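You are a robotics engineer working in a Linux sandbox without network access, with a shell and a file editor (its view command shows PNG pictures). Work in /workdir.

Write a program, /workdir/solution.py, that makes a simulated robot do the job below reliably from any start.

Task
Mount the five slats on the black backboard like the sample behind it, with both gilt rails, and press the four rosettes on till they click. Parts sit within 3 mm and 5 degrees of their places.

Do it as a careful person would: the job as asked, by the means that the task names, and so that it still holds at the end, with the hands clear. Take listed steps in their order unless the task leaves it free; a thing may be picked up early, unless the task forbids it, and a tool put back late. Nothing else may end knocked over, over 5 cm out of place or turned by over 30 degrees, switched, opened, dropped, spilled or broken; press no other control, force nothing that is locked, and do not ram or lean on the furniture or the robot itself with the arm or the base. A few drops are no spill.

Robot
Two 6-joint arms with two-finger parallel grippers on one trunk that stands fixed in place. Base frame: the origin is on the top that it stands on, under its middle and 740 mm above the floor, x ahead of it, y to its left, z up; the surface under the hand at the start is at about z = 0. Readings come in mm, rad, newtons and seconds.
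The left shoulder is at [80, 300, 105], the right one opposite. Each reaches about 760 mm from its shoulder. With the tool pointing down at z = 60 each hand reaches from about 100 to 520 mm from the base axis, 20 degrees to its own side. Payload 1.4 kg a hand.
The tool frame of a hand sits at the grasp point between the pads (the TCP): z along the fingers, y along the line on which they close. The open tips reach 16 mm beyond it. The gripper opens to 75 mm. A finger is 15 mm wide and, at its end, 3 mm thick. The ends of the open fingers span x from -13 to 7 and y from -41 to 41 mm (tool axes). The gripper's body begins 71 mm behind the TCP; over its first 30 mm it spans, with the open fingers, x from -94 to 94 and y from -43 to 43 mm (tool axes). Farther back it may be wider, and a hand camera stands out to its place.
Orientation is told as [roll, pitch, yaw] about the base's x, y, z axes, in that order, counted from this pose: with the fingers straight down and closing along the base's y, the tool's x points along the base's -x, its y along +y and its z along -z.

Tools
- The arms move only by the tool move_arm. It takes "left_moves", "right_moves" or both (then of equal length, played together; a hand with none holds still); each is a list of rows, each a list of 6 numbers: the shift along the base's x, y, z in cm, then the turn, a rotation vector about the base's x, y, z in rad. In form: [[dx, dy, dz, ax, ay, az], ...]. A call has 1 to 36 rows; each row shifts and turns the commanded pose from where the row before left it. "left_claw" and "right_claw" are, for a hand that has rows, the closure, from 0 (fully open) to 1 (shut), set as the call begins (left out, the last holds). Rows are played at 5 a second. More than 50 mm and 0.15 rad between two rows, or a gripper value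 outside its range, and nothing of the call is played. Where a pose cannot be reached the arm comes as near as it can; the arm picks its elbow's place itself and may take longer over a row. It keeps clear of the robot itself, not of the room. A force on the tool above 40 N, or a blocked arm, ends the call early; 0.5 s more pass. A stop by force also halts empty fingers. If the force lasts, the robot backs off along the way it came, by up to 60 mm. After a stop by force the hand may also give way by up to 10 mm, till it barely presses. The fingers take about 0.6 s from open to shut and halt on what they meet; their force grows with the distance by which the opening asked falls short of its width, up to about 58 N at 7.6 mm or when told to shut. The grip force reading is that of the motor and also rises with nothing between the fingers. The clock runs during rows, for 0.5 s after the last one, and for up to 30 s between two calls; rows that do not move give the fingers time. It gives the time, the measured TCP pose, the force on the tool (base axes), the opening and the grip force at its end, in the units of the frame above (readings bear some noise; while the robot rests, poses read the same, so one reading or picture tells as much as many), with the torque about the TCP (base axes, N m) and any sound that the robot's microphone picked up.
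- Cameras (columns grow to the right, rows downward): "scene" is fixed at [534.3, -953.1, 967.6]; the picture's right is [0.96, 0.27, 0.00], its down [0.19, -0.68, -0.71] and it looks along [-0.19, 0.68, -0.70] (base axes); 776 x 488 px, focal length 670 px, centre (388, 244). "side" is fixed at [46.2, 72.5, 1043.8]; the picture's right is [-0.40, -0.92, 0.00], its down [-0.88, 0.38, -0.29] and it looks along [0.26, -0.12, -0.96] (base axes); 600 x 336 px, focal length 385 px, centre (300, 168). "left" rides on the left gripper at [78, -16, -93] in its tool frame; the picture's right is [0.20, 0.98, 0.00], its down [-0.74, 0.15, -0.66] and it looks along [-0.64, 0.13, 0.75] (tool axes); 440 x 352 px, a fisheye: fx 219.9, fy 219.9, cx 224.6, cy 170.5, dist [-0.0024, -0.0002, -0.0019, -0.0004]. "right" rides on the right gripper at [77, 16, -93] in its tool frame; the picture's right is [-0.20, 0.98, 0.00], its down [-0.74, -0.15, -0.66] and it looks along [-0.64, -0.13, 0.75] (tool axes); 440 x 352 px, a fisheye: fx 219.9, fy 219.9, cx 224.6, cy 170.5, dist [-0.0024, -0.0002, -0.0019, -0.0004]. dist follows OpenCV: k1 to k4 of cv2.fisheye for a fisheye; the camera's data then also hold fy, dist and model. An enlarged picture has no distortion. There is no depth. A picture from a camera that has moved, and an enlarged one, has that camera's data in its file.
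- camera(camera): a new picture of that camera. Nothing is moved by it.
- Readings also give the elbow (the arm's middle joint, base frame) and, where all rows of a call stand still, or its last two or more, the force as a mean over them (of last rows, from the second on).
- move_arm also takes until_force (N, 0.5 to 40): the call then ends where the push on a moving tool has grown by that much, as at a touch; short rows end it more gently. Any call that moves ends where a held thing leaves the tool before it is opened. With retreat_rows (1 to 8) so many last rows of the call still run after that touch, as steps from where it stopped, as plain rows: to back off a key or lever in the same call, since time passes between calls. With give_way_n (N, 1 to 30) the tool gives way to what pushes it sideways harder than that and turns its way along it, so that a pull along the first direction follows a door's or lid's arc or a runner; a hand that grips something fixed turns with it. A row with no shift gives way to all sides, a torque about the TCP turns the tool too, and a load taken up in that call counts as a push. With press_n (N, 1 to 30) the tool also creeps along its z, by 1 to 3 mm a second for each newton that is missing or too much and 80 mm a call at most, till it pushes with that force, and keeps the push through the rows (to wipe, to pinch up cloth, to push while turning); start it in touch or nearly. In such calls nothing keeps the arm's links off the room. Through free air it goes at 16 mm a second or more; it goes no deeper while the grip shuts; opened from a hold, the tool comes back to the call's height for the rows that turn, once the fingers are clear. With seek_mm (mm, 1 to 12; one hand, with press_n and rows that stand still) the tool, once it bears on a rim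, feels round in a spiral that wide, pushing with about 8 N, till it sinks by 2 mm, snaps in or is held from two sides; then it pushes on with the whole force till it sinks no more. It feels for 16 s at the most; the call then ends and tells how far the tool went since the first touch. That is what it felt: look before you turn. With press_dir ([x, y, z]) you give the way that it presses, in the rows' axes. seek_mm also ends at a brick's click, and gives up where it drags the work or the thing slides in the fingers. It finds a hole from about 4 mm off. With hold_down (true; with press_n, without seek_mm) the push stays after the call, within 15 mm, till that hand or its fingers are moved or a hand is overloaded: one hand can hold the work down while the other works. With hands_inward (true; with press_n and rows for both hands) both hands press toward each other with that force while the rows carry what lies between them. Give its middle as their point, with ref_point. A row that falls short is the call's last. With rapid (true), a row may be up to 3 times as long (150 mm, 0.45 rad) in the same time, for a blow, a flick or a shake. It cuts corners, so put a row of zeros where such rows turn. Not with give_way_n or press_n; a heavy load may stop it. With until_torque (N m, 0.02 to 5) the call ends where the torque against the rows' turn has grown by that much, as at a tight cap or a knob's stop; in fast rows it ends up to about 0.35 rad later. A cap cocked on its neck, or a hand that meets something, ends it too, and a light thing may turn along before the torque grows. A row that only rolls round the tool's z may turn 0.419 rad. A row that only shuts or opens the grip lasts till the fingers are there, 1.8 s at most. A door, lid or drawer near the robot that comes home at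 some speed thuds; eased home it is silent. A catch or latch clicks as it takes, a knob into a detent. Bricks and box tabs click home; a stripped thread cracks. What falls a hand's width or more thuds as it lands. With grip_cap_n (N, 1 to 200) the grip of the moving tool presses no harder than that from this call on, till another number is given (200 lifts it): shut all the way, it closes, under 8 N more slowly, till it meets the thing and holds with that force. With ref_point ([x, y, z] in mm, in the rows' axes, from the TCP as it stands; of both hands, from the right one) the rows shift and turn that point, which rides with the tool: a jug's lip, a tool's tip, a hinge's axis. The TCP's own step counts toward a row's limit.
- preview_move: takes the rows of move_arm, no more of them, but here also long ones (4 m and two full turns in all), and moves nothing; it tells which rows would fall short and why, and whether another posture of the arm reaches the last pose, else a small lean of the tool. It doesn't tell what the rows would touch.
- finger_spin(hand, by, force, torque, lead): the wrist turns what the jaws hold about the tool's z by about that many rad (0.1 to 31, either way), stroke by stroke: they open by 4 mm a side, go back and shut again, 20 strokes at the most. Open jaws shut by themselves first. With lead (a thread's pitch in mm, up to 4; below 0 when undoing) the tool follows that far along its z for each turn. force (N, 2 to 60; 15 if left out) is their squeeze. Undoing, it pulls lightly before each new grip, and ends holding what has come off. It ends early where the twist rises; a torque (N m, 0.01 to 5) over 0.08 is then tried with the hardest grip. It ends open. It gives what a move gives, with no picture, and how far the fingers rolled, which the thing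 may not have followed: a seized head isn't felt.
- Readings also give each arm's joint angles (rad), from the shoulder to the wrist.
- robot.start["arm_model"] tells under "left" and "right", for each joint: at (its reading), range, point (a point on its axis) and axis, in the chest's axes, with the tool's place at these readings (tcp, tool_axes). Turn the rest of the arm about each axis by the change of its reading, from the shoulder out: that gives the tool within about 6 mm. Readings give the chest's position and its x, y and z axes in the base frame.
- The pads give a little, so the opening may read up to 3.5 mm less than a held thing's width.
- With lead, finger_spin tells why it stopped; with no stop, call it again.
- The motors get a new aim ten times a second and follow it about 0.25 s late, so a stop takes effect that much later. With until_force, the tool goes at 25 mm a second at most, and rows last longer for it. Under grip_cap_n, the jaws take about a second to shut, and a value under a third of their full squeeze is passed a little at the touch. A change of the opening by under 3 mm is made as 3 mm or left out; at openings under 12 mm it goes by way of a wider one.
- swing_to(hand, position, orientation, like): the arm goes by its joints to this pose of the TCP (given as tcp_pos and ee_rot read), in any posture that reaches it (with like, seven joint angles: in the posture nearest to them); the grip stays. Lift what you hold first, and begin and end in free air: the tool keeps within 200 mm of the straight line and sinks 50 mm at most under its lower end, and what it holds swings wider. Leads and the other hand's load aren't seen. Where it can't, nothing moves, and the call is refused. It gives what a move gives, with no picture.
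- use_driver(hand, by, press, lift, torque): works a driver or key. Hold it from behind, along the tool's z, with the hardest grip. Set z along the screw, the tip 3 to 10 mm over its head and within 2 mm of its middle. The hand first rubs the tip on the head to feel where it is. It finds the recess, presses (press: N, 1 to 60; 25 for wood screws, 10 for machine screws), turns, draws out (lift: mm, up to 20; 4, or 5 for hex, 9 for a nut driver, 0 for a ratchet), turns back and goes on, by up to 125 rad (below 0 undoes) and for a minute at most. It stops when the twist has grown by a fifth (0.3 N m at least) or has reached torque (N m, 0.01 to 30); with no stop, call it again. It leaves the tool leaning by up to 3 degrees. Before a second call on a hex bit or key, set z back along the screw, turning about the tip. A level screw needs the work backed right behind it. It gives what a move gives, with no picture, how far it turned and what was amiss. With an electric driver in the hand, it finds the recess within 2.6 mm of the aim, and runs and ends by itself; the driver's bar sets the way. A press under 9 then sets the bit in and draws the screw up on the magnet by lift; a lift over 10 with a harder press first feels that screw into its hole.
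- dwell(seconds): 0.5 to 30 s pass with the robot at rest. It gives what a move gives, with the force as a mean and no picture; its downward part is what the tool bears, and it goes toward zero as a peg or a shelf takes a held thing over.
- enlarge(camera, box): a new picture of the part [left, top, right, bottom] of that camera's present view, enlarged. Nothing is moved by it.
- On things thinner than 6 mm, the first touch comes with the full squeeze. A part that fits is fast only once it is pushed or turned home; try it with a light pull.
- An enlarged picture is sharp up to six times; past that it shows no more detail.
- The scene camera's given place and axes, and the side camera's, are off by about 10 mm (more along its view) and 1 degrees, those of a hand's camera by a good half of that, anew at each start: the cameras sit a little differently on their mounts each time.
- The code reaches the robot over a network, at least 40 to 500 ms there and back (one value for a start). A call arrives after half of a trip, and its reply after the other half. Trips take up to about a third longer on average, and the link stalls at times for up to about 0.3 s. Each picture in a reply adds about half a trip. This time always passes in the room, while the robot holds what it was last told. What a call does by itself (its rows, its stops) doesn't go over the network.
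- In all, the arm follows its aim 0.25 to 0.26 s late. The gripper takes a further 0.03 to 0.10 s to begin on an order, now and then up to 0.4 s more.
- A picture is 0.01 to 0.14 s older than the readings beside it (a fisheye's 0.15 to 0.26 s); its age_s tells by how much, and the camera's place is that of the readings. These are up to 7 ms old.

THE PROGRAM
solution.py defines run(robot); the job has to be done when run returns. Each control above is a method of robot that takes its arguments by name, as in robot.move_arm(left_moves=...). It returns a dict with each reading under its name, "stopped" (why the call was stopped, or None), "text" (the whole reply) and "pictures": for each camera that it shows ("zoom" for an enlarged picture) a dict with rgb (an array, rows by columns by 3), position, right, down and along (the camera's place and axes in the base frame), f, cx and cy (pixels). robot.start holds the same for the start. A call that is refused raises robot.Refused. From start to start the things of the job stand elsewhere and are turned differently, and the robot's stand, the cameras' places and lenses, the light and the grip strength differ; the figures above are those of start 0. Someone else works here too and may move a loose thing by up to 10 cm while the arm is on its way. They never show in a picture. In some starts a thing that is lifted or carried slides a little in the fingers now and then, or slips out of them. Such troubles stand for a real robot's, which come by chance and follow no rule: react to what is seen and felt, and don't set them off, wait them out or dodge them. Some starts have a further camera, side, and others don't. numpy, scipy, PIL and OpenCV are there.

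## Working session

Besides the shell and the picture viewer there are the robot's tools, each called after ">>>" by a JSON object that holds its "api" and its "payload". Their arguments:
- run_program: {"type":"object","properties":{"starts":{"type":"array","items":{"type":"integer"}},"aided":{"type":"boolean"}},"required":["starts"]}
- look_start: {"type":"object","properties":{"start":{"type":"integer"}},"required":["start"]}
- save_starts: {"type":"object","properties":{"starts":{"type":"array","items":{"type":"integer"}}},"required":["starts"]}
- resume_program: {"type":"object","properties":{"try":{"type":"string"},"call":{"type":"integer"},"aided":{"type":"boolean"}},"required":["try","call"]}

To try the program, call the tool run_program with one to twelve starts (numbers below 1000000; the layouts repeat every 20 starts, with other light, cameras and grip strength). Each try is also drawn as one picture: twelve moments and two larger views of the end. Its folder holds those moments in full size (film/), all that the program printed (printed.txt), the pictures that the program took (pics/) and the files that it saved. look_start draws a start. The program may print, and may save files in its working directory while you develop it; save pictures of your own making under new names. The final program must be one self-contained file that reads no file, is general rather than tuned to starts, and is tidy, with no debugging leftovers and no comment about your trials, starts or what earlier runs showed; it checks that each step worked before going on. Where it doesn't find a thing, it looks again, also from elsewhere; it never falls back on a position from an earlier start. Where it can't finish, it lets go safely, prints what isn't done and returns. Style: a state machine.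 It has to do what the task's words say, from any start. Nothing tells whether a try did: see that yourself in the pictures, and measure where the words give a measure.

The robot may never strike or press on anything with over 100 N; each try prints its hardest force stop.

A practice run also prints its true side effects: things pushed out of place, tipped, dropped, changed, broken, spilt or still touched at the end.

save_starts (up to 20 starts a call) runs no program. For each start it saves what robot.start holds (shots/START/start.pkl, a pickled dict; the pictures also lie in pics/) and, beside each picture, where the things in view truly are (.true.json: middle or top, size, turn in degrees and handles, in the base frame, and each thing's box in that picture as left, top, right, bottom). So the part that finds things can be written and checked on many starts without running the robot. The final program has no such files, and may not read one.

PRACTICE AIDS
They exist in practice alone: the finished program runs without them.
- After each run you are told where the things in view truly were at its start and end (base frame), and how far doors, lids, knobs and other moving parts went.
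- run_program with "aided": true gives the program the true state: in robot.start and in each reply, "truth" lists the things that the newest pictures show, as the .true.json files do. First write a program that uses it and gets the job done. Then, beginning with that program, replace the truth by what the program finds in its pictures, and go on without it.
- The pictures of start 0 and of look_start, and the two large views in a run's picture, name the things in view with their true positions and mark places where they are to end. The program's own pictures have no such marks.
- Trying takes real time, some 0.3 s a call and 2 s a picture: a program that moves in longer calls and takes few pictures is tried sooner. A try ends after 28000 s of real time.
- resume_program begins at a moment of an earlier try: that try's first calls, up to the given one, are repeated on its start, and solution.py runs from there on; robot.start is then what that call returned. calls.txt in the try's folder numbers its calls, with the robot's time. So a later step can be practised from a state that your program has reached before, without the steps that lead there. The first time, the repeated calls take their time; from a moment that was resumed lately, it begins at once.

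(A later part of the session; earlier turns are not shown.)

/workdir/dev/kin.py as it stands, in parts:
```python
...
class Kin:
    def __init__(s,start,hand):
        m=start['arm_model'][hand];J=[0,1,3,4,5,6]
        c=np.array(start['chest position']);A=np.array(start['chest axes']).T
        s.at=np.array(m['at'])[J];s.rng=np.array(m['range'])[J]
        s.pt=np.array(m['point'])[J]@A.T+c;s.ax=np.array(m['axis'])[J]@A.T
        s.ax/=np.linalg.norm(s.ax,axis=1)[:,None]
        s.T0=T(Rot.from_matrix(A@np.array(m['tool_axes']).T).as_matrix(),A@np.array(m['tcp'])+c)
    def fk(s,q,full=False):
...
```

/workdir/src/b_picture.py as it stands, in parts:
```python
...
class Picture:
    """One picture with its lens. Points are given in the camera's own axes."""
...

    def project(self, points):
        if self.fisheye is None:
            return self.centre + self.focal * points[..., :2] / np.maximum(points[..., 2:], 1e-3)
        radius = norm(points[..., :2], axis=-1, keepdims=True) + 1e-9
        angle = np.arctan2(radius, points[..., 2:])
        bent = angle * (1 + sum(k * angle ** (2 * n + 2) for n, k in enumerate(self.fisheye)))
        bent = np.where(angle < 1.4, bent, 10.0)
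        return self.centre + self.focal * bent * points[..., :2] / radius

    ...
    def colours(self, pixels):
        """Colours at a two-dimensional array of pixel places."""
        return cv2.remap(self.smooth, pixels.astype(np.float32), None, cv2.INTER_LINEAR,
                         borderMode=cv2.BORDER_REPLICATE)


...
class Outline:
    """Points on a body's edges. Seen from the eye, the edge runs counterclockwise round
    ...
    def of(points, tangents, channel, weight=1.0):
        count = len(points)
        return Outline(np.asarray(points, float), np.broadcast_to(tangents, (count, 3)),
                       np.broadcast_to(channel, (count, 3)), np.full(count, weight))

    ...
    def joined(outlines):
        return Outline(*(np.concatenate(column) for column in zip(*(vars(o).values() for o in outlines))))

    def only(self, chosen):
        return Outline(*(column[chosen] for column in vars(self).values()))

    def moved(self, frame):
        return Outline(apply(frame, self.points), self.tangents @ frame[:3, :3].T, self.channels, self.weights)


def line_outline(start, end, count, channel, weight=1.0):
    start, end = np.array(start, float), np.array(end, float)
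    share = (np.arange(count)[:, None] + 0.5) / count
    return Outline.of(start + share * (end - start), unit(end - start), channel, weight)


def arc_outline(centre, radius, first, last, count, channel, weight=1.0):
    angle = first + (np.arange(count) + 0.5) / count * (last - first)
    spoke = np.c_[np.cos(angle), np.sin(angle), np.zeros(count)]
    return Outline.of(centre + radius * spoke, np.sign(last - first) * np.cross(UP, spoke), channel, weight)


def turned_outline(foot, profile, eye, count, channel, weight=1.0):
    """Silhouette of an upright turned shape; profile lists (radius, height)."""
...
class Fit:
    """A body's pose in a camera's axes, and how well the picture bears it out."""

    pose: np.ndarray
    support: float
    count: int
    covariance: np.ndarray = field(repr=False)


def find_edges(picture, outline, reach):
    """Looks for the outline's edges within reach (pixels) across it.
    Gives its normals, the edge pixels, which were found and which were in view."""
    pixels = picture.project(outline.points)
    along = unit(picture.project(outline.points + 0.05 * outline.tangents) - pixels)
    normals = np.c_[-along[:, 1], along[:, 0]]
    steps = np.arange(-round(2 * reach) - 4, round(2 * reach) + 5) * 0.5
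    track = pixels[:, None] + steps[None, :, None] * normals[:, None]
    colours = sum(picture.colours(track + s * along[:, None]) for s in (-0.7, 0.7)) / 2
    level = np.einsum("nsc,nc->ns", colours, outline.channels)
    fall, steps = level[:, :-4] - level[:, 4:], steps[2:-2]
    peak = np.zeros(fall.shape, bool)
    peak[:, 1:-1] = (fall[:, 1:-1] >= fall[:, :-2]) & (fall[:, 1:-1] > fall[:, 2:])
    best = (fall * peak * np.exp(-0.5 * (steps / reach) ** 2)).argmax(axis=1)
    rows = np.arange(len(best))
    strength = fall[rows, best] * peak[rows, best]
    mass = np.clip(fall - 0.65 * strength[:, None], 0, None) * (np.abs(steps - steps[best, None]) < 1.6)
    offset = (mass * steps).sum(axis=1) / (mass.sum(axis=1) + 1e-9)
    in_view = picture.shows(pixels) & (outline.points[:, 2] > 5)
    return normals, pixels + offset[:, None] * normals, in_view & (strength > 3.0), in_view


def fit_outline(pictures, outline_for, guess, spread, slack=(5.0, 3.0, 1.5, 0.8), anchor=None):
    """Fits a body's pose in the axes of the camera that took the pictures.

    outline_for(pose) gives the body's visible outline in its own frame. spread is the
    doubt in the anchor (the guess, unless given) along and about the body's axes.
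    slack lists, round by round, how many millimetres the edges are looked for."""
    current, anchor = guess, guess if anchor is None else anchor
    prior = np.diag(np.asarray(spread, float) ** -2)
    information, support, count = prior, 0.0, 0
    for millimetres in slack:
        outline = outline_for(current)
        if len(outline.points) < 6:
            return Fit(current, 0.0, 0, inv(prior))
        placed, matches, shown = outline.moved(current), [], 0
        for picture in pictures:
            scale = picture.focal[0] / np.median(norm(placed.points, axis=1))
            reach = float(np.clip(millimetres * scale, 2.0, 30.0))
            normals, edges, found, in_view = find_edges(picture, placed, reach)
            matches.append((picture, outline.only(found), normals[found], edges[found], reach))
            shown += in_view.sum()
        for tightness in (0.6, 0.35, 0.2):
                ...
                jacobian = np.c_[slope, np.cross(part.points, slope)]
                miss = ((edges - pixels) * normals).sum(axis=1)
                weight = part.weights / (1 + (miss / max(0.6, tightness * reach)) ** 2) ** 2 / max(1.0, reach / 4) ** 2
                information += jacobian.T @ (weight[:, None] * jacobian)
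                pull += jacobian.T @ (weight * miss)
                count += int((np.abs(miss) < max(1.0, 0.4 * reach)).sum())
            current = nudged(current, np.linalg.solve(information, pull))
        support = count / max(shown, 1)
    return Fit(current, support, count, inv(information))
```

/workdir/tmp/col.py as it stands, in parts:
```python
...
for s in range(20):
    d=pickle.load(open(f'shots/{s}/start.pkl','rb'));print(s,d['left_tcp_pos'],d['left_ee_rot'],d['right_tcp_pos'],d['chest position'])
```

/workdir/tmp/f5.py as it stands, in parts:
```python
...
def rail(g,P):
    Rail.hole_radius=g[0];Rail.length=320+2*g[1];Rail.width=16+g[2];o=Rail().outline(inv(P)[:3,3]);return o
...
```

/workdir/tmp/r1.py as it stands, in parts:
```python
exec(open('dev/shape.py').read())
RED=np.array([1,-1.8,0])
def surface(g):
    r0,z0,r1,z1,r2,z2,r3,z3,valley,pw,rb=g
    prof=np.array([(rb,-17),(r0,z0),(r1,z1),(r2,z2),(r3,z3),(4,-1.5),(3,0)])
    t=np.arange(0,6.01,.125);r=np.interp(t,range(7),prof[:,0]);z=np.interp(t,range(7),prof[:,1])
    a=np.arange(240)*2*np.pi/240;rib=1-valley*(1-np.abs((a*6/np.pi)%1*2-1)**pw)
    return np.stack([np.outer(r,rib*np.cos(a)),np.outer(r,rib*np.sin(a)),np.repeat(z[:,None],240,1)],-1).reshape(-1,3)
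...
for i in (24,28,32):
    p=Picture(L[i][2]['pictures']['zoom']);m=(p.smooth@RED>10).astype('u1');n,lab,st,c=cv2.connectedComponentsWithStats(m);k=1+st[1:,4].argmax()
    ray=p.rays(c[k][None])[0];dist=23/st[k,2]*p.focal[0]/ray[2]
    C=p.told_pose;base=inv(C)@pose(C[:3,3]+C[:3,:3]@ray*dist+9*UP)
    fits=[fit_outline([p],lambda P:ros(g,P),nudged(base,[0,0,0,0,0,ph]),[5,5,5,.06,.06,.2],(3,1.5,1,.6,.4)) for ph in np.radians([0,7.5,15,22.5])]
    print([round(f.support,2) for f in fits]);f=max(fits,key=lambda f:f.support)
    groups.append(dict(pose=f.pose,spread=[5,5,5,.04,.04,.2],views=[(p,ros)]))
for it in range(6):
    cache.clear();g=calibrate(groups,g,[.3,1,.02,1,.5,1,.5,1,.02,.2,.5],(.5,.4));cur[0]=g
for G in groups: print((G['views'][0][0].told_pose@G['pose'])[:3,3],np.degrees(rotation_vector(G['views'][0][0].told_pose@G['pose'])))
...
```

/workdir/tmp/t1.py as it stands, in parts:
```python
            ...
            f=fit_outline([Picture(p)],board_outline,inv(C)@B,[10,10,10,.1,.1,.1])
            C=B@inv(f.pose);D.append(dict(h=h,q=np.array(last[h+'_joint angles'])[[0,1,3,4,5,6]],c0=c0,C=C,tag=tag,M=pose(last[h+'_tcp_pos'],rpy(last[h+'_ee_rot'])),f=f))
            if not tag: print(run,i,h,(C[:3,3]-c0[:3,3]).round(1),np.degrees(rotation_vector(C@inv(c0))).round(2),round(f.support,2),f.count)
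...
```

View /workdir/tmp/a.png

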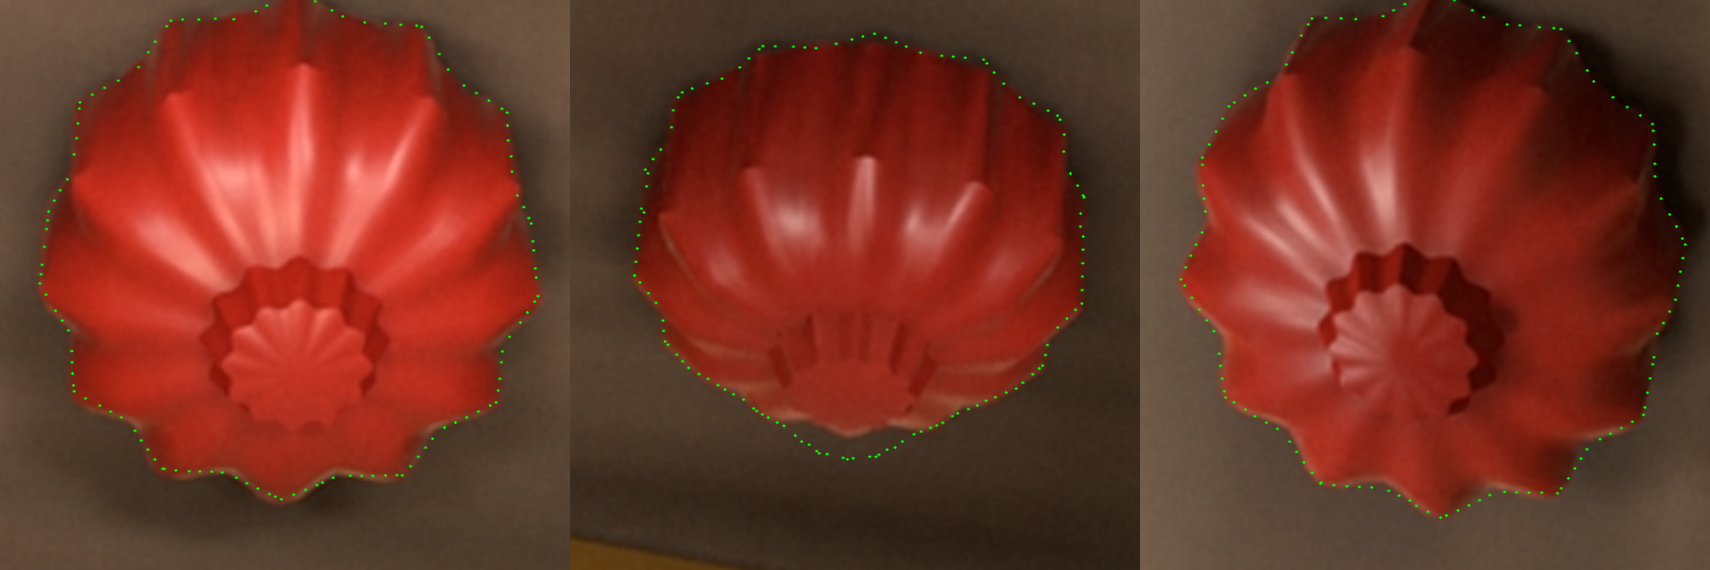

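```bash
cd /workdir; sed -i 's/RED=np.array(\[1,-1.8,0\])/RED=np.array([1,-1.35,0])/; s/r0,z0,r1,z1,r2,z2,r3,z3,valley,pw,rb=g/r1,z1,r2,z2,r3,z3,valley,pw,rb,zk=g/; s/prof=np.array.*/prof=np.array([(rb,-17),(r1,z1),(r2,z2),(r3,z3),(4.8,zk-2.5),(4,zk),(1,zk+.3)])/; s/^g=np.array(\[12,-15.*/g=np.array([12,-9.5,10.4,-7,7.5,-5,.09,1.25,12.,-1.5]);cur=[g]/; s/\[.3,1,.02,1,.5,1,.5,1,.02,.2,.5\],(.5,.4)/[.02,1,.02,1,.02,1,.02,.2,.3,1],(.7,.4)/; s/p.smooth@RED>10/p.smooth@RED>20/; s/\[5,5,5,.04,.04,.2\]/[5,5,5,.015,.015,.2]/;s/\[5,5,5,.06,.06,.2\]/[5,5,5,.02,.02,.2]/' tmp/r1.py; python tmp/r1.py
```

```text
[np.float64(0.62), np.float64(0.62), np.float64(0.63), np.float64(0.58)]
[np.float64(0.31), np.float64(0.62), np.float64(0.59), np.float64(0.37)]
[np.float64(0.7), np.float64(0.7), np.float64(0.69), np.float64(0.21)]
[12.   -9.44 10.4  -7.2   7.5  -4.91  0.09  1.27 11.99 -1.5 ] +- [0.02 0.15 0.02 0.14 0.02 0.18 0.01 0.15 0.06 1.  ] res 0.5888374654171864
[12.   -9.41 10.4  -7.25  7.5  -4.93  0.1   1.24 11.98 -1.54] +- [0.02 0.14 0.02 0.15 0.02 0.18 0.01 0.14 0.06 0.98] res 0.5448805986032574
[12.   -9.39 10.4  -7.29  7.5  -4.92  0.1   1.21 11.97 -1.6 ] +- [0.02 0.14 0.02 0.15 0.02 0.18 0.01 0.14 0.06 0.97] res 0.5356924582291646
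[12.01 -9.42 10.39 -7.28  7.5  -4.94  0.1   1.16 11.97 -1.69] +- [0.02 0.13 0.02 0.15 0.02 0.17 0.01 0.14 0.06 0.95] res 0.513600288281781
[12.01 -9.4  10.39 -7.3   7.5  -4.96  0.11  1.08 11.96 -2.07] +- [0.02 0.14 0.02 0.15 0.02 0.17 0.01 0.14 0.06 0.64] res 0.5307059433967044
[12.01 -9.41 10.39 -7.3   7.5  -4.97  0.12  0.97 11.95 -2.35] +- [0.02 0.13 0.02 0.14 0.02 0.16 0.01 0.13 0.06 0.17] res 0.5108279426549034
[452.56 431.67  24.16] [-0.69 -0.65 10.13]
[450.2  433.03  30.7 ] [ 0.02 -1.76  9.98]
[458.52 429.26  23.8 ] [-0.76 -2.24  9.52]
```

View /workdir/tmp/a.png

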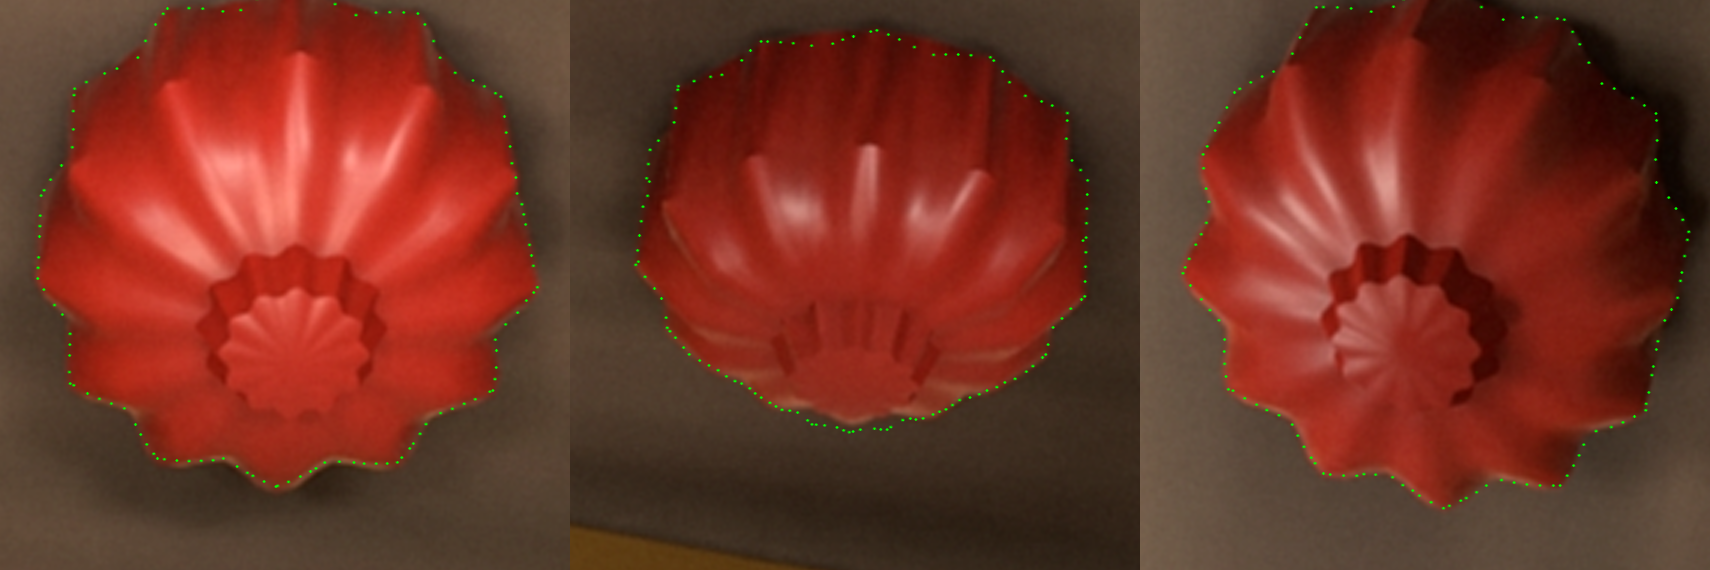

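```bash
cd /workdir; cat > src/a_geometry.py <<'E'
"""Mounts five slats and two rails on the backboard like the sample, and presses four rosettes on.

The arms' own readings are too coarse for the pins, so every step is steered by the hand cameras:
each arm is first calibrated on the backboard's pins, and each part is measured where it lies, in
the fingers and on its seat. Lengths are in millimetres. The world frame lies on the table under
the middle of the pins, with x toward the sample and z up.
"""

import itertools
from collections import Counter
from dataclasses import dataclass
from enum import Enum, auto

import cv2
import numpy as np
from scipy.optimize import least_squares, linear_sum_assignment
from scipy.spatial import ConvexHull
from scipy.spatial.transform import Rotation

# ----------------------------------------------------------------------------
# Rigid poses (4 x 4 matrices) and convex bodies
# ----------------------------------------------------------------------------

UP = np.array([0.0, 0.0, 1.0])
TOOL_DOWN = np.diag([-1.0, 1.0, -1.0])
inv = np.linalg.inv
norm = np.linalg.norm


def unit(vectors):
    return vectors / (norm(vectors, axis=-1, keepdims=True) + 1e-12)


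def rotation(vector):
    return cv2.Rodrigues(np.array(vector, float))[0]


def rotation_vector(frame):
    return Rotation.from_matrix(frame[:3, :3]).as_rotvec()


def pose(place, axes=None):
    result = np.eye(4)
    result[:3, 3] = place
    if axes is not None:
        result[:3, :3] = axes
    return result


def flat_pose(x, y, z, yaw=0.0):
    return pose([x, y, z], rotation(yaw * UP))


def tool_pose(place, yaw=0.0, lean=0.0, roll=0.0):
    """Fingers down, facing along yaw, leaning forward by lean and sideways by roll."""
    return pose(place, Rotation.from_euler("xyz", [roll, -lean, yaw]).as_matrix() @ TOOL_DOWN)


def tool_angles(frame):
    """Yaw, lean and roll, as tool_pose takes them."""
    roll, pitch, yaw = Rotation.from_matrix(frame[:3, :3] @ TOOL_DOWN).as_euler("xyz")
    return np.array([yaw, -pitch, roll])


def apply(frame, points):
    return np.asarray(points, float) @ frame[:3, :3].T + frame[:3, 3]


def nudged(frame, twist):
    """The frame shifted and turned about its own origin, in its own axes."""
    return frame @ pose(twist[:3], rotation(twist[3:]))


def twist_between(start, end):
    """The twist with which nudged(start, twist) is end."""
    step = inv(start) @ end
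    return np.r_[step[:3, 3], rotation_vector(step)]


def raised(frame, height):
    return pose(height * UP) @ frame


def yaw_of(frame):
    return np.arctan2(frame[1, 0], frame[0, 0])


def tilt_of(frame):
    return np.arccos(np.clip(frame[2, 2], -1.0, 1.0))


def wrapped(angle):
    return (angle + np.pi) % (2 * np.pi) - np.pi


def grid(*axes):
    return np.array(list(itertools.product(*axes)), float)


def ring(radius, height, count=8):
    angle = np.arange(count) * 2 * np.pi / count
    return np.c_[radius * np.cos(angle), radius * np.sin(angle), np.full(count, height)]


class Solid:
    """A convex body: the hull of the given groups of corners."""

    def __init__(self, *corners):
        self.corners = np.vstack(corners)
        self.hull = ConvexHull(self.corners)
        self.planes = np.unique(self.hull.equations.round(4), axis=0)

    def skin(self, spacing=6.0):
        """Points along the body's edges."""
        edges = {tuple(sorted(pair)) for face in self.hull.simplices for pair in itertools.combinations(face, 2)}
        ends = self.corners[np.array(list(edges))]
        points = np.vstack([np.linspace(a, b, int(norm(b - a) / spacing) + 2) for a, b in ends])
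        return np.unique(points.round(1), axis=0)

    def distance(self, points):
        """How far outside the points lie, at the least; negative inside."""
        return (points @ self.planes[:, :3].T + self.planes[:, 3]).max(axis=1)

    def hides(self, eye, points, margin):
        """Which of the points the body, grown by margin, hides from the eye."""
        start = self.planes[:, :3] @ eye + self.planes[:, 3] - margin
        slope = (points - eye) @ self.planes[:, :3].T
        crossing = -start / np.where(np.abs(slope) < 1e-9, 1e-9, slope)
        enters = np.where(slope < 0, crossing, 0.0).max(axis=1)
        leaves = np.where(slope >= 0, crossing, 1.0).min(axis=1)
        return enters < leaves
E
python - <<'E'
s=open('/workdir/src/b_picture.py').read()
s=s.replace("covariance: np.ndarray = field(repr=False)\n","").replace("    count: int\n    \n","    count: int\n\n")
s=s.replace("return Fit(current, 0.0, 0, inv(prior))","return Fit(current, 0.0, 0)").replace("return Fit(current, support, count, inv(information))","return Fit(current, support, count)").replace("information, support, count = prior, 0.0, 0","support, count = 0.0, 0")
open('/workdir/src/b_picture.py','w').write(s)
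E
cat > src/c_models.py <<'E'


# ----------------------------------------------------------------------------
# Colours and shapes of the parts, the backboard, the sample and the hand
# ----------------------------------------------------------------------------

WARM = np.array([1.0, 0.0, -0.9])
RUDDY = np.array([1.0, -1.35, 0.0])
BRIGHT = np.array([0.4, 0.4, 0.2])

# Hue and its tolerance in degrees, and the saturation from which on a colour counts.
PAINTS = {"red": (5, 10, 0.48), "orange": (22, 6, 0.55), "gold": (36, 9, 0.47),
          "green": (120, 35, 0.25), "blue": (216, 20, 0.3), "purple": (288, 40, 0.19)}

THICKNESS = 12.0
HOLE_RADIUS = 3.65


def paint_share(colours, paint):
    """How well each of a two-dimensional array of colours matches a paint, from 0 to 1."""
    hue, saturation, value = np.moveaxis(cv2.cvtColor(colours.astype(np.float32), cv2.COLOR_RGB2HSV), -1, 0)
    middle, tolerance, least = PAINTS[paint]
    off = ((hue - middle + 180) % 360 - 180) / tolerance
    return np.exp(-off ** 4) * np.clip((saturation - least) / 0.08 + 0.5, 0, 1) * np.clip(value / 12 - 1, 0, 1)


@dataclass
class Patch:
    """A rounded rectangle of paint along a part's middle line."""

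    paint: str
    start: float
    end: float
    width: float
    rounding: float = 0.0
    weight: float = 1.0

    def distance(self, points):
        corner = np.array([self.end - self.start, self.width]) / 2 - self.rounding
        beyond = np.abs(points[..., :2] - [(self.start + self.end) / 2, 0]) - corner
        return norm(np.maximum(beyond, 0), axis=-1) + np.minimum(beyond.max(axis=-1), 0) - self.rounding


@dataclass
class Grasp:
    """The tool's pose in a part's frame, and how awkward it is."""

    pose: np.ndarray
    cost: float

    @staticmethod
    def at(place, yaw, lean, roll=0.0, cost=0.0):
        """A grasp with the middle of the pads' ends on the place; the angles are in degrees."""
        frame = tool_pose(place, *np.radians([yaw, lean, roll])) @ pose(-Gripper.pad)
        return Grasp(frame, cost + abs(lean) / 10 + abs(roll) / 4)


class Gripper:
    """The hand's shape in the tool frame."""

    full_opening = 75.0
    pad = np.array([-1.0, 0.0, 11.0])
    # A finger's sections: z, far x, near x and thickness.
    sections = [(16.0, -5.3, 4.5, 2.7), (10.0, -13.0, 4.5, 3.8), (-11.0, -31.5, 4.5, 7.6),
                (-30.0, -48.0, 4.5, 15.6), (-45.0, -73.0, 4.5, 22.0), (-60.0, -90.0, 8.0, 23.0)]
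    body = Solid(grid([-94, 10], [-43, 43], [-101, -60]))
    wrist = Solid(ring(38, -101) - [44.5, 0, 0], ring(38, -200) - [44.5, 0, 0])

    @classmethod
    def fingers(cls, opening, first=0, last=6):
        return [Solid(*(grid([far, near], side * (opening / 2 + np.array([0, thick])), [z])
                        for z, far, near, thick in cls.sections[first:last])) for side in (1, -1)]

    @classmethod
    def outline(cls, opening):
        outlines = []
        for side in (1, -1):
            outer = [[near, side * (opening / 2 + thick), z] for z, _, near, thick in cls.sections[:5]]
            inner = [[far, side * (opening / 2 + max(-z, 0) / 16), z] for z, far, _, _ in cls.sections[:4]]
            corners = np.array((inner[::-1] + outer)[::-side])
            outlines += [line_outline(a, b, int(norm(b - a) / 2.5), -BRIGHT) for a, b in zip(corners, corners[1:])]
        return Outline.joined(outlines)


class Slat:
    """Frame: underneath, midway between the holes, x toward the gilt head."""

    width = 40.0
    height = THICKNESS
    foot = -72.5
    hem = 52.5
    holes = grid([-47.5, 47.5], [0], [0])
    turns = (0.0,)
    yaws = np.radians(np.arange(0, 360, 6))
    lengths = {"red": 186.0, "blue": 197.0, "purple": 206.0, "green": 197.0, "orange": 186.0}
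    channels = {"red": RUDDY, "blue": (-1.0, 0.0, 1.0), "purple": (1.0, -2.0, 1.0),
                "green": (-1.0, 1.5, -0.5), "orange": RUDDY}
    grasps = [Grasp.at([x, 0, 7.5], yaw, lean, cost=abs(x - 5) / 10)
              for x, yaw, lean in grid([5, -15, 25], [0, 180], [0, 10, 20])]

    def __init__(self, colour):
        self.name = f"{colour} slat"
        head, half, robe = self.foot + self.lengths[colour], self.width / 2, np.array(self.channels[colour])
        neck = head - half
        self.patches = [Patch(colour, self.foot, self.hem, self.width, weight=0.7),
                        Patch("gold", self.hem, head, self.width, rounding=10.0, weight=0.3)]
        self.robe = Outline.joined([
            line_outline([self.foot + 2, -half, 0], [self.hem - 2, -half, 0], 26, robe, 0.5),
            line_outline([self.hem - 2, half, 0], [self.foot + 2, half, 0], 26, robe, 0.5),
            line_outline([self.foot, half - 2, 0], [self.foot, 2 - half, 0], 10, robe, 0.7),
            line_outline([self.hem, 6, 0], [self.hem, half - 2, 0], 5, [0, -1, 0]),
            line_outline([self.hem, 2 - half, 0], [self.hem, -6, 0], 5, [0, -1, 0]),
            arc_outline(self.holes[0], HOLE_RADIUS, 2 * np.pi, 0, 14, robe),
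            arc_outline(self.holes[1], HOLE_RADIUS, 1.8 * np.pi, 0.2 * np.pi, 12, robe)])
        self.head = Outline.joined([
            line_outline([self.hem + 3, -half, 0], [neck, -half, 0], 5, WARM, 0.3),
            line_outline([neck, half, 0], [self.hem + 3, half, 0], 5, WARM, 0.3),
            arc_outline([neck, 0, 0], half, -np.pi / 2, np.pi / 2, 14, WARM, 0.5)])
        plan = np.vstack([ring(half, 0) + [neck, 0, 0], grid([self.foot], [-half, half], [0])])
        self.solid = Solid(plan, plan + self.height * UP)

    def outline(self, eye):
        side_shows = (np.cross(self.head.tangents, UP) * (eye - self.head.points)).sum(axis=1) > 0
        return Outline.joined([self.robe, self.head.only(~side_shows)]).moved(pose(self.height * UP))


class Rail:
    """Frame: underneath, midway between the holes, x along the rail."""

    name = "gilt rail"
    length = 320.0
    width = 16.0
    height = THICKNESS
    holes = grid([-148, 148], [0], [0])
    turns = (0.0, np.pi)
    yaws = np.radians(np.arange(0, 180, 3))
    patches = [Patch("gold", -length / 2, length / 2, width)]
    solid = Solid(grid([-length / 2, length / 2], [-width / 2, width / 2], [0, height]))
    grasps = [Grasp.at([-end * x, 0, 8.0], 90 - 90 * end, lean, cost=abs(x - 60) / 15)
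              for x, end, lean in grid([60, 30, 90, 0], [1, -1], [0, 10, 20])]

    def outline(self, eye):
        top = self.height * UP
        corners = np.array([[-1, -1, 0], [1, -1, 0], [1, 1, 0], [-1, 1, 0]]) * [self.length / 2, self.width / 2, 0]
        outlines = [arc_outline(hole + top, HOLE_RADIUS, 2 * np.pi, 0, 14, WARM) for hole in self.holes]
        for start, end in zip(corners, np.roll(corners, -1, axis=0)):
            count = 40 if norm(end - start) > self.width else 6
            level = 0.0 if np.cross(end - start, UP) @ (eye - start) > 0 else top
            outlines.append(line_outline(start + level, end + level, count, WARM, 0.5))
        return Outline.joined(outlines)


class Rosette:
    """Frame: underneath its middle, x toward one of its twelve ribs."""

    name = "rosette"
    width = 23.0
    height = 15.0
    rib = np.pi / 6
    holes = np.zeros((1, 3))
    turns = tuple(np.radians(np.arange(0, 360, 15)))
    yaws = (0.0,)
    patches = [Patch("red", -11.5, 11.5, 23.0, rounding=11.5, weight=1.0)]
    profile = np.array([(12.0, 0.0), (12.0, 7.6), (10.4, 9.7), (7.5, 12.0), (4.8, 12.3), (4.0, 14.6), (1.0, 14.9)])
    solid = Solid(ring(12.0, 0.0, 12), ring(12.0, 8.0, 12), ring(4.5, height, 12))
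    grasps = [Grasp.at([0, 0, 7.5], yaw, lean, roll)
              for yaw, lean, roll in grid(np.arange(0, 360, 15), [0, 10, 20, 30, -10, -20], [0])]

    def __init__(self):
        level = np.arange(0, len(self.profile) - 0.9, 0.125)
        radius, height = (np.interp(level, range(len(self.profile)), column) for column in self.profile.T)
        spokes = ring(1.0, 0.0, 240)
        ribbed = spokes * (0.89 + 0.11 * np.abs(np.arange(240) % 20 / 10 - 1))[:, None]
        self.surface = (radius[:, None, None] * ribbed + height[:, None, None] * UP).reshape(-1, 3)

    def outline(self, eye, count=120):
        """The silhouette: the outermost surface point in each direction round the line of sight."""
        sight = unit(UP * self.height / 2 - eye)
        across = unit(np.cross(sight, UP) + 1e-9)
        along = np.cross(across, sight)
        offsets = self.surface - eye
        flat = (offsets @ across + 1j * (offsets @ along)) / (offsets @ sight)
        sector = np.round(np.angle(flat) / (2 * np.pi) * count).astype(int) % count
        order = np.lexsort((np.abs(flat), sector))
        rim = order[np.r_[np.diff(sector[order]) > 0, True]]
        way = np.roll(flat[rim], -1) - np.roll(flat[rim], 1)
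        return Outline.of(self.surface[rim], unit(np.outer(way.real, across) + np.outer(way.imag, along)), RUDDY, 0.5)


class Backboard:
    """The backboard with its pins and posts, in the world frame."""

    face = 20.0
    pin_height = 9.0
    post_height = 33.0
    rows = (-47.5, 47.5)
    columns = (108.0, 54.0, 0.0, -54.0, -108.0)
    pins = grid(rows, columns, [face])
    posts = grid(rows, [148.0, -148.0], [face])
    slab = Solid(grid([-96, 158], [-177, 177], [0, face]))
    pin = Solid(ring(3.0, 0.0, 4), ring(3.0, pin_height, 4))
    post = Solid(ring(3.0, 0.0, 4), ring(3.0, post_height, 4))
    collar = Solid(ring(9.0, 0.0), ring(9.0, THICKNESS))
    studs = np.vstack([pins + UP * pin_height / 2, posts + UP * (THICKNESS + post_height) / 2])

    @classmethod
    def solids(cls):
        return ([(cls.slab, np.eye(4))] + [(cls.pin, pose(foot)) for foot in cls.pins]
                + [(solid, pose(foot)) for foot in cls.posts for solid in (cls.post, cls.collar)])

    @classmethod
    def outline(cls, eye):
        pin = [(2.9, 0.0), (2.9, cls.pin_height - 2.5), (1.8, cls.pin_height)]
        post = [(2.9, THICKNESS), (2.9, cls.post_height - 2.5), (1.8, cls.post_height)]
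        return Outline.joined([turned_outline(foot, pin, eye, 14, WARM) for foot in cls.pins]
                              + [turned_outline(foot, post, eye, 10, WARM, 0.6) for foot in cls.posts])

    @classmethod
    def slat_seats(cls):
        return [flat_pose(0, y, cls.face) for y in cls.columns]

    @classmethod
    def rail_seats(cls):
        return [flat_pose(x, 0, cls.face + THICKNESS, np.pi / 2) for x in cls.rows]

    @classmethod
    def rosette_seats(cls):
        return [pose(foot + 2 * THICKNESS * UP) for foot in cls.posts]


class Sample:
    """The finished piece on its stand. Frame: on the table under the middle of the stand's front."""

    # The sample's own backboard frame, and roughly where the stand is looked for.
    board = pose([75.0, 0.0, 114.0], rotation([0, -np.radians(65), 0])) @ pose(-Backboard.face * UP)
    behind_board = pose([245.5, 0.0, 0.0])
    stand = Solid(grid([0, 168], [-180, 180], [0, 30]))
    panel = Solid(apply(board, grid([-84, 146], [-165, 165], [Backboard.face])), grid([40, 168], [-165, 165], [30]),
                  grid([168], [-165, 165], [235]))
    wall = Solid(grid([177, 200], [-600, 600], [0, 400]))
E
cat > src/d_arm.py <<'E'


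# ----------------------------------------------------------------------------
# The arms
# ----------------------------------------------------------------------------

class Linkage:
    """An arm's joints as the robot describes them, in the robot's base frame."""

    # Rough masses of the links (kg), and the last joint that carries each.
    masses = ((1.4, 1), (1.0, 2), (0.8, 3), (0.9, 5))

    def __init__(self, start, hand):
        model = start["arm_model"][hand]
        chest = pose(start["chest position"], np.array(start["chest axes"]).T)
        self.moving = [index for index, (low, high) in enumerate(model["range"]) if high > low]
        self.rest = np.array(model["at"])[self.moving]
        self.limits = np.array(model["range"])[self.moving].T
        self.points = apply(chest, model["point"])[self.moving]
        self.axes = unit(np.array(model["axis"])[self.moving] @ chest[:3, :3].T)
        self.rest_tool = chest @ pose(model["tcp"], Rotation.from_matrix(np.array(model["tool_axes"]).T).as_matrix())

    def chain(self, angles):
        """The tool's pose, and each joint's point and axis."""
        frame, points, axes = np.eye(4), [], []
        for point, axis, turn in zip(self.points, self.axes, angles - self.rest):
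            points.append(apply(frame, point))
            axes.append(frame[:3, :3] @ axis)
            turned = rotation(axis * turn)
            frame = frame @ pose(point - turned @ point, turned)
        return frame @ self.rest_tool, np.array(points), np.array(axes)

    def tool(self, angles):
        return self.chain(angles)[0]

    def load(self, angles):
        """The torque of the arm's own weight on each joint, in N m."""
        tool, points, axes = self.chain(angles)
        middles = [points[1:3].mean(axis=0), points[2:4].mean(axis=0), points[4], 0.6 * points[5] + 0.4 * tool[:3, 3]]
        torques, sideways = np.zeros(len(angles)), np.c_[axes[:, 1], -axes[:, 0]]
        for middle, (mass, last) in zip(middles, self.masses):
            torques[:last + 1] += 9.8e-3 * mass * ((middle - points)[:, :2] * sideways).sum(axis=1)[:last + 1]
        return torques

    def heading(self, place):
        """The direction from the shoulder to a place."""
        return np.arctan2(*(place - self.points[0])[1::-1])

    def solve(self, goal, margin):
        """Joint angles for a tool pose that keep a margin to their limits, and by how much they miss it."""
        angles = self.rest.copy()
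        angles[0] += self.axes[0, 2] * (self.heading(goal[:3, 3]) - self.heading(self.rest_tool[:3, 3]))
        for _ in range(25):
            tool, points, axes = self.chain(angles)
            miss = np.r_[goal[:3, 3] - tool[:3, 3], 200 * rotation_vector(goal[:3, :3] @ tool[:3, :3].T)]
            jacobian = np.c_[np.cross(axes, tool[:3, 3] - points), 200 * axes].T
            step = np.linalg.solve(jacobian.T @ jacobian + 50 * np.eye(len(angles)), jacobian.T @ miss)
            step *= min(1.0, 0.6 / (np.abs(step).max() + 1e-9))
            previous, angles = angles, np.clip(angles + step, self.limits[0] + margin, self.limits[1] - margin)
            if np.abs(angles - previous).max() < 1e-4:
                break
        return angles, norm(miss)


class Arm:
    """One arm with its gripper and camera, steered in the world frame."""

    # Doubt in the joints' zeros, their give under load, the base's pose and the hand's mounting.
    doubts = np.array([[0.04] * 6, [0.01] * 6, [30, 30, 3, 0.006, 0.006, 0.05], [1.5, 1.5, 1.5, 0.008, 0.008, 0.008]])
    # A fading shake frees the joints from their friction and centres their play.
    shake = np.array([3.5, -2.8, 2.2, -1.7, 1.3, -0.9, 0.5, 0.0])

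    def __init__(self, robot, hand):
        self.robot, self.hand = robot, hand
        self.side = 1 if hand == "left" else -1
        self.linkage = Linkage(robot.start, hand)
        self.reading = robot.start
        self.base = np.eye(4)
        self.errors = np.zeros(self.doubts.shape)
        self.sightings = []
        self.pictures = [Picture(robot.start["pictures"][hand])]
        roll, pitch, yaw = self.read("ee_rot")
        self.told_eye = inv(tool_pose(self.read("tcp_pos"), yaw, -pitch, roll)) @ self.pictures[0].told_pose
        self.eye = self.told_eye
        self.held = None

    def read(self, name):
        return np.array(self.reading[f"{self.hand}_{name}"])

    @property
    def angles(self):
        return self.read("joint angles")[self.linkage.moving]

    @property
    def opening(self):
        return float(self.read("width"))

    @property
    def tool(self):
        return self.tool_at(self.angles, self.errors)

    def tool_at(self, angles, errors):
        zeros, give, base, mounting = errors
        bent = angles + zeros + give * self.linkage.load(angles)
        return nudged(nudged(self.base, base) @ self.linkage.tool(bent), mounting)

    def solve(self, goal, margin=0.03):
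        """The joint readings at which the tool truly stands at the goal, and by how much they miss it."""
        zeros, give, base, mounting = self.errors
        bent, miss = self.linkage.solve(inv(nudged(self.base, base)) @ goal @ inv(nudged(np.eye(4), mounting)), margin)
        angles = bent - zeros
        for _ in range(2):
            angles = bent - zeros - give * self.linkage.load(angles)
        return angles, miss

    def heading(self, frame):
        """The world direction from the shoulder to a pose."""
        return np.arctan2(*(frame[:3, 3] - apply(self.base, self.linkage.points[0]))[1::-1])

    def find_fingers(self):
        """Measures how the camera sits on the hand, from the open fingers in the pictures so far."""
        picture = self.pictures[0].with_colours(np.mean([each.smooth for each in self.pictures], axis=0))
        outline, told = Gripper.outline(Gripper.full_opening), inv(self.told_eye)
        shifts = grid(*[np.arange(-15, 15.1, 1.5)] * 3)
        pixels = picture.project(apply(told, outline.points + shifts[:, None]))
        across = 1.5 * edge_normals(picture, outline.moved(told))
        contrast = np.tanh((picture.colours(pixels + across) - picture.colours(pixels - across)) @ BRIGHT / 8)
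        guess = told @ pose(shifts[contrast.mean(axis=1).argmax()])
        fit = fit_outline([picture], lambda _: outline, guess, [6, 6, 6, 0.008, 0.008, 0.008], (2, 1.5, 1, 0.7), told)
        self.eye = inv(fit.pose)

    def calibrate(self):
        """Fits the arm's errors to the camera poses measured on the backboard."""
        def misses(scaled):
            errors = scaled.reshape(self.doubts.shape) * self.doubts
            twists = [twist_between(self.tool_at(angles, errors) @ self.eye, camera) / [0.5, 0.5, 0.5, 0.003, 0.003, 0.003]
                      for angles, camera in self.sightings]
            return np.concatenate(twists + [scaled])

        solution = least_squares(misses, (self.errors / self.doubts).ravel(), loss="soft_l1", f_scale=2.0, max_nfev=8)
        self.errors = solution.x.reshape(self.doubts.shape) * self.doubts

    def between(self, start, end, stride):
        """Poses on the straight way from start to end that turn the wrist the way it can."""
        first, last = (np.r_[frame[:3, 3], tool_angles(frame)] for frame in (start, end))
        for values, frame in ((first, start), (last, end)):
            values[3] = self.heading(frame) + wrapped(values[3] - self.heading(frame))
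        count = int(max(norm((last - first)[:3]) / stride, norm((last - first)[3:]) / 0.1)) + 1
        return [tool_pose(values[:3], *values[3:]) for values in np.linspace(first, last, count + 1)[1:]]

    def play(self, rows, opening=None, **options):
        """Plays rows of base-frame steps (mm, rad); gives whether they ran to their end."""
        if opening is not None:
            options[f"{self.hand}_claw"] = float(np.clip(1 - opening / Gripper.full_opening, 0, 1))
        rows = np.array(rows, float) * [0.1, 0.1, 0.1, 1, 1, 1]
        for first in range(0, len(rows), 36):
            self.reading = self.robot.move_arm(**{f"{self.hand}_moves": rows[first:first + 36].tolist()}, **options)
            if self.reading["stopped"]:
                return False
        return True

    def rows_to(self, goals, stride):
        here, told, rows = self.tool, self.linkage.tool(self.angles), []
        for goal in goals:
            for step in self.between(here, goal, stride):
                previous, told = told, self.linkage.tool(self.solve(step)[0])
                row = np.r_[told[:3, 3] - previous[:3, 3], rotation_vector(told @ inv(previous))]
                count = int(max(norm(row[:3]) / 45, norm(row[3:]) / 0.14)) + 1
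                rows += [row / count] * count
            here = goal
        return rows

    def shaking(self, scale=1.0, vertical=0.8):
        way = scale * np.array([1.0, self.side, vertical, 0.002, 0.002, 0.005 * self.side])
        return [row for step in np.diff(self.shake, prepend=0.0) for row in (step * way, np.zeros(6))]

    def move(self, *goals, stride=30.0, settle=False, opening=None, **options):
        """Moves the tool through the goals; gives whether it got there unhindered."""
        rows = self.rows_to(goals, stride) + (self.shaking() if settle else []) + [np.zeros(6)] * 2
        return self.play(rows, opening, **options)

    def set_opening(self, opening):
        self.play([np.zeros(6)] * 3, opening)

    def photograph(self):
        return Picture(self.robot.camera(camera=self.hand)["pictures"][self.hand])

    def enlarge(self, box):
        return Picture(self.robot.enlarge(camera=self.hand, box=[int(edge) for edge in box])["pictures"]["zoom"])
E
python - <<'E'
s=open('/workdir/src/b_picture.py').read()
s=s.replace('''    def project(self, points):''','''    def with_colours(self, smooth):
        picture = copy.copy(self)
        picture.smooth = smooth.astype(np.float32)
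        return picture

    def project(self, points):''')
s=s.replace('''def find_edges(picture, outline, reach):''','''def edge_normals(picture, outline):
    along = unit(picture.project(outline.points + 0.05 * outline.tangents) - picture.project(outline.points))
    return np.c_[-along[:, 1], along[:, 0]]


def find_edges(picture, outline, reach):''')
s=s.replace('''    pixels = picture.project(outline.points)
    along = unit(picture.project(outline.points + 0.05 * outline.tangents) - pixels)
    normals = np.c_[-along[:, 1], along[:, 0]]
''','''    pixels, normals = picture.project(outline.points), edge_normals(picture, outline)
    along = np.c_[normals[:, 1], -normals[:, 0]]
''')
open('/workdir/src/b_picture.py','w').write(s)
s=open('/workdir/src/a_geometry.py').read()
s=s.replace("import itertools","import copy\nimport itertools")
open('/workdir/src/a_geometry.py','w').write(s)
E
sed -n 100,125p src/b_picture.py
cat > tmp/k1.py <<'E'
import pickle,time,types
for f in ('a_geometry','b_picture','c_models','d_arm'): exec(open(f'/workdir/src/{f}.py').read())
np.set_printoptions(precision=3,suppress=True,linewidth=200)
L=pickle.load(open('runs/005_start4/log.pkl','rb'))
for h in ('left','right'):
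    a=Arm(types.SimpleNamespace(start=L[0][2]),h);E=[]
    for n,k,r in L:
        if n=='move_arm':
            a.reading=r;ro,p,y=a.read('ee_rot');M=tool_pose(a.read('tcp_pos'),y,-p,ro);E.append(twist_between(a.tool,M))
            q,m=a.solve(a.tool)
            if np.abs(q-a.angles).max()>.01: print('ik',q,a.angles,m)
    print(np.mean(E,0),np.std(E,0))
    t=time.time();a.solve(tool_pose([300,0,30],-1));print(time.time()-t);t=time.time();a.find_fingers();print(time.time()-t,a.eye[:3,3]-a.told_eye[:3,3])
E
python tmp/k1.py
```

```text
    angle = (np.arange(count)[:, None] + 0.5) / count * 2 * np.pi
    normal = np.cos(angle) * across + np.sin(angle) * np.cross(sight, across)
    ring = (np.outer(norm(normal[:, :2], axis=1), radius) + np.outer(normal[:, 2], height)).argmax(axis=1)
    points = foot + unit(normal * [1, 1, 0]) * radius[ring, None] + np.outer(height[ring], UP)
    widest = height[radius == radius.max()]
    for side, level in itertools.product((1, -1), np.arange(widest.min() + 2, widest.max(), 3.0)):
        points = np.vstack([points, foot + side * radius.max() * across + level * UP])
        normal = np.vstack([normal, side * across])
    return Outline.of(points, np.cross(normal, sight), channel, weight)


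@dataclass
class Fit:
    """A body's pose in a camera's axes, and how well the picture bears it out."""

    pose: np.ndarray
    support: float
    count: int


def edge_normals(picture, outline):
    along = unit(picture.project(outline.points + 0.05 * outline.tangents) - picture.project(outline.points))
    return np.c_[-along[:, 1], along[:, 0]]


def find_edges(picture, outline, reach):
ik [0.906 0.62  1.094 1.506 1.813 0.93 ] [0.906 0.62  1.094 1.527 1.813 0.93 ] 6.736716139762024
[-0.038  0.306  0.029 -0.001  0.    -0.   ] [0.313 0.281 0.279 0.001 0.001 0.001]
0.0011687278747558594
0.17185354232788086 [ 2.452 -0.904 -5.542]
[-0.006  0.109  0.036 -0.     0.     0.   ] [0.194 0.211 0.212 0.001 0.001 0.001]
0.0015347003936767578
0.11943602561950684 [-5.336 -0.527 11.892]
```

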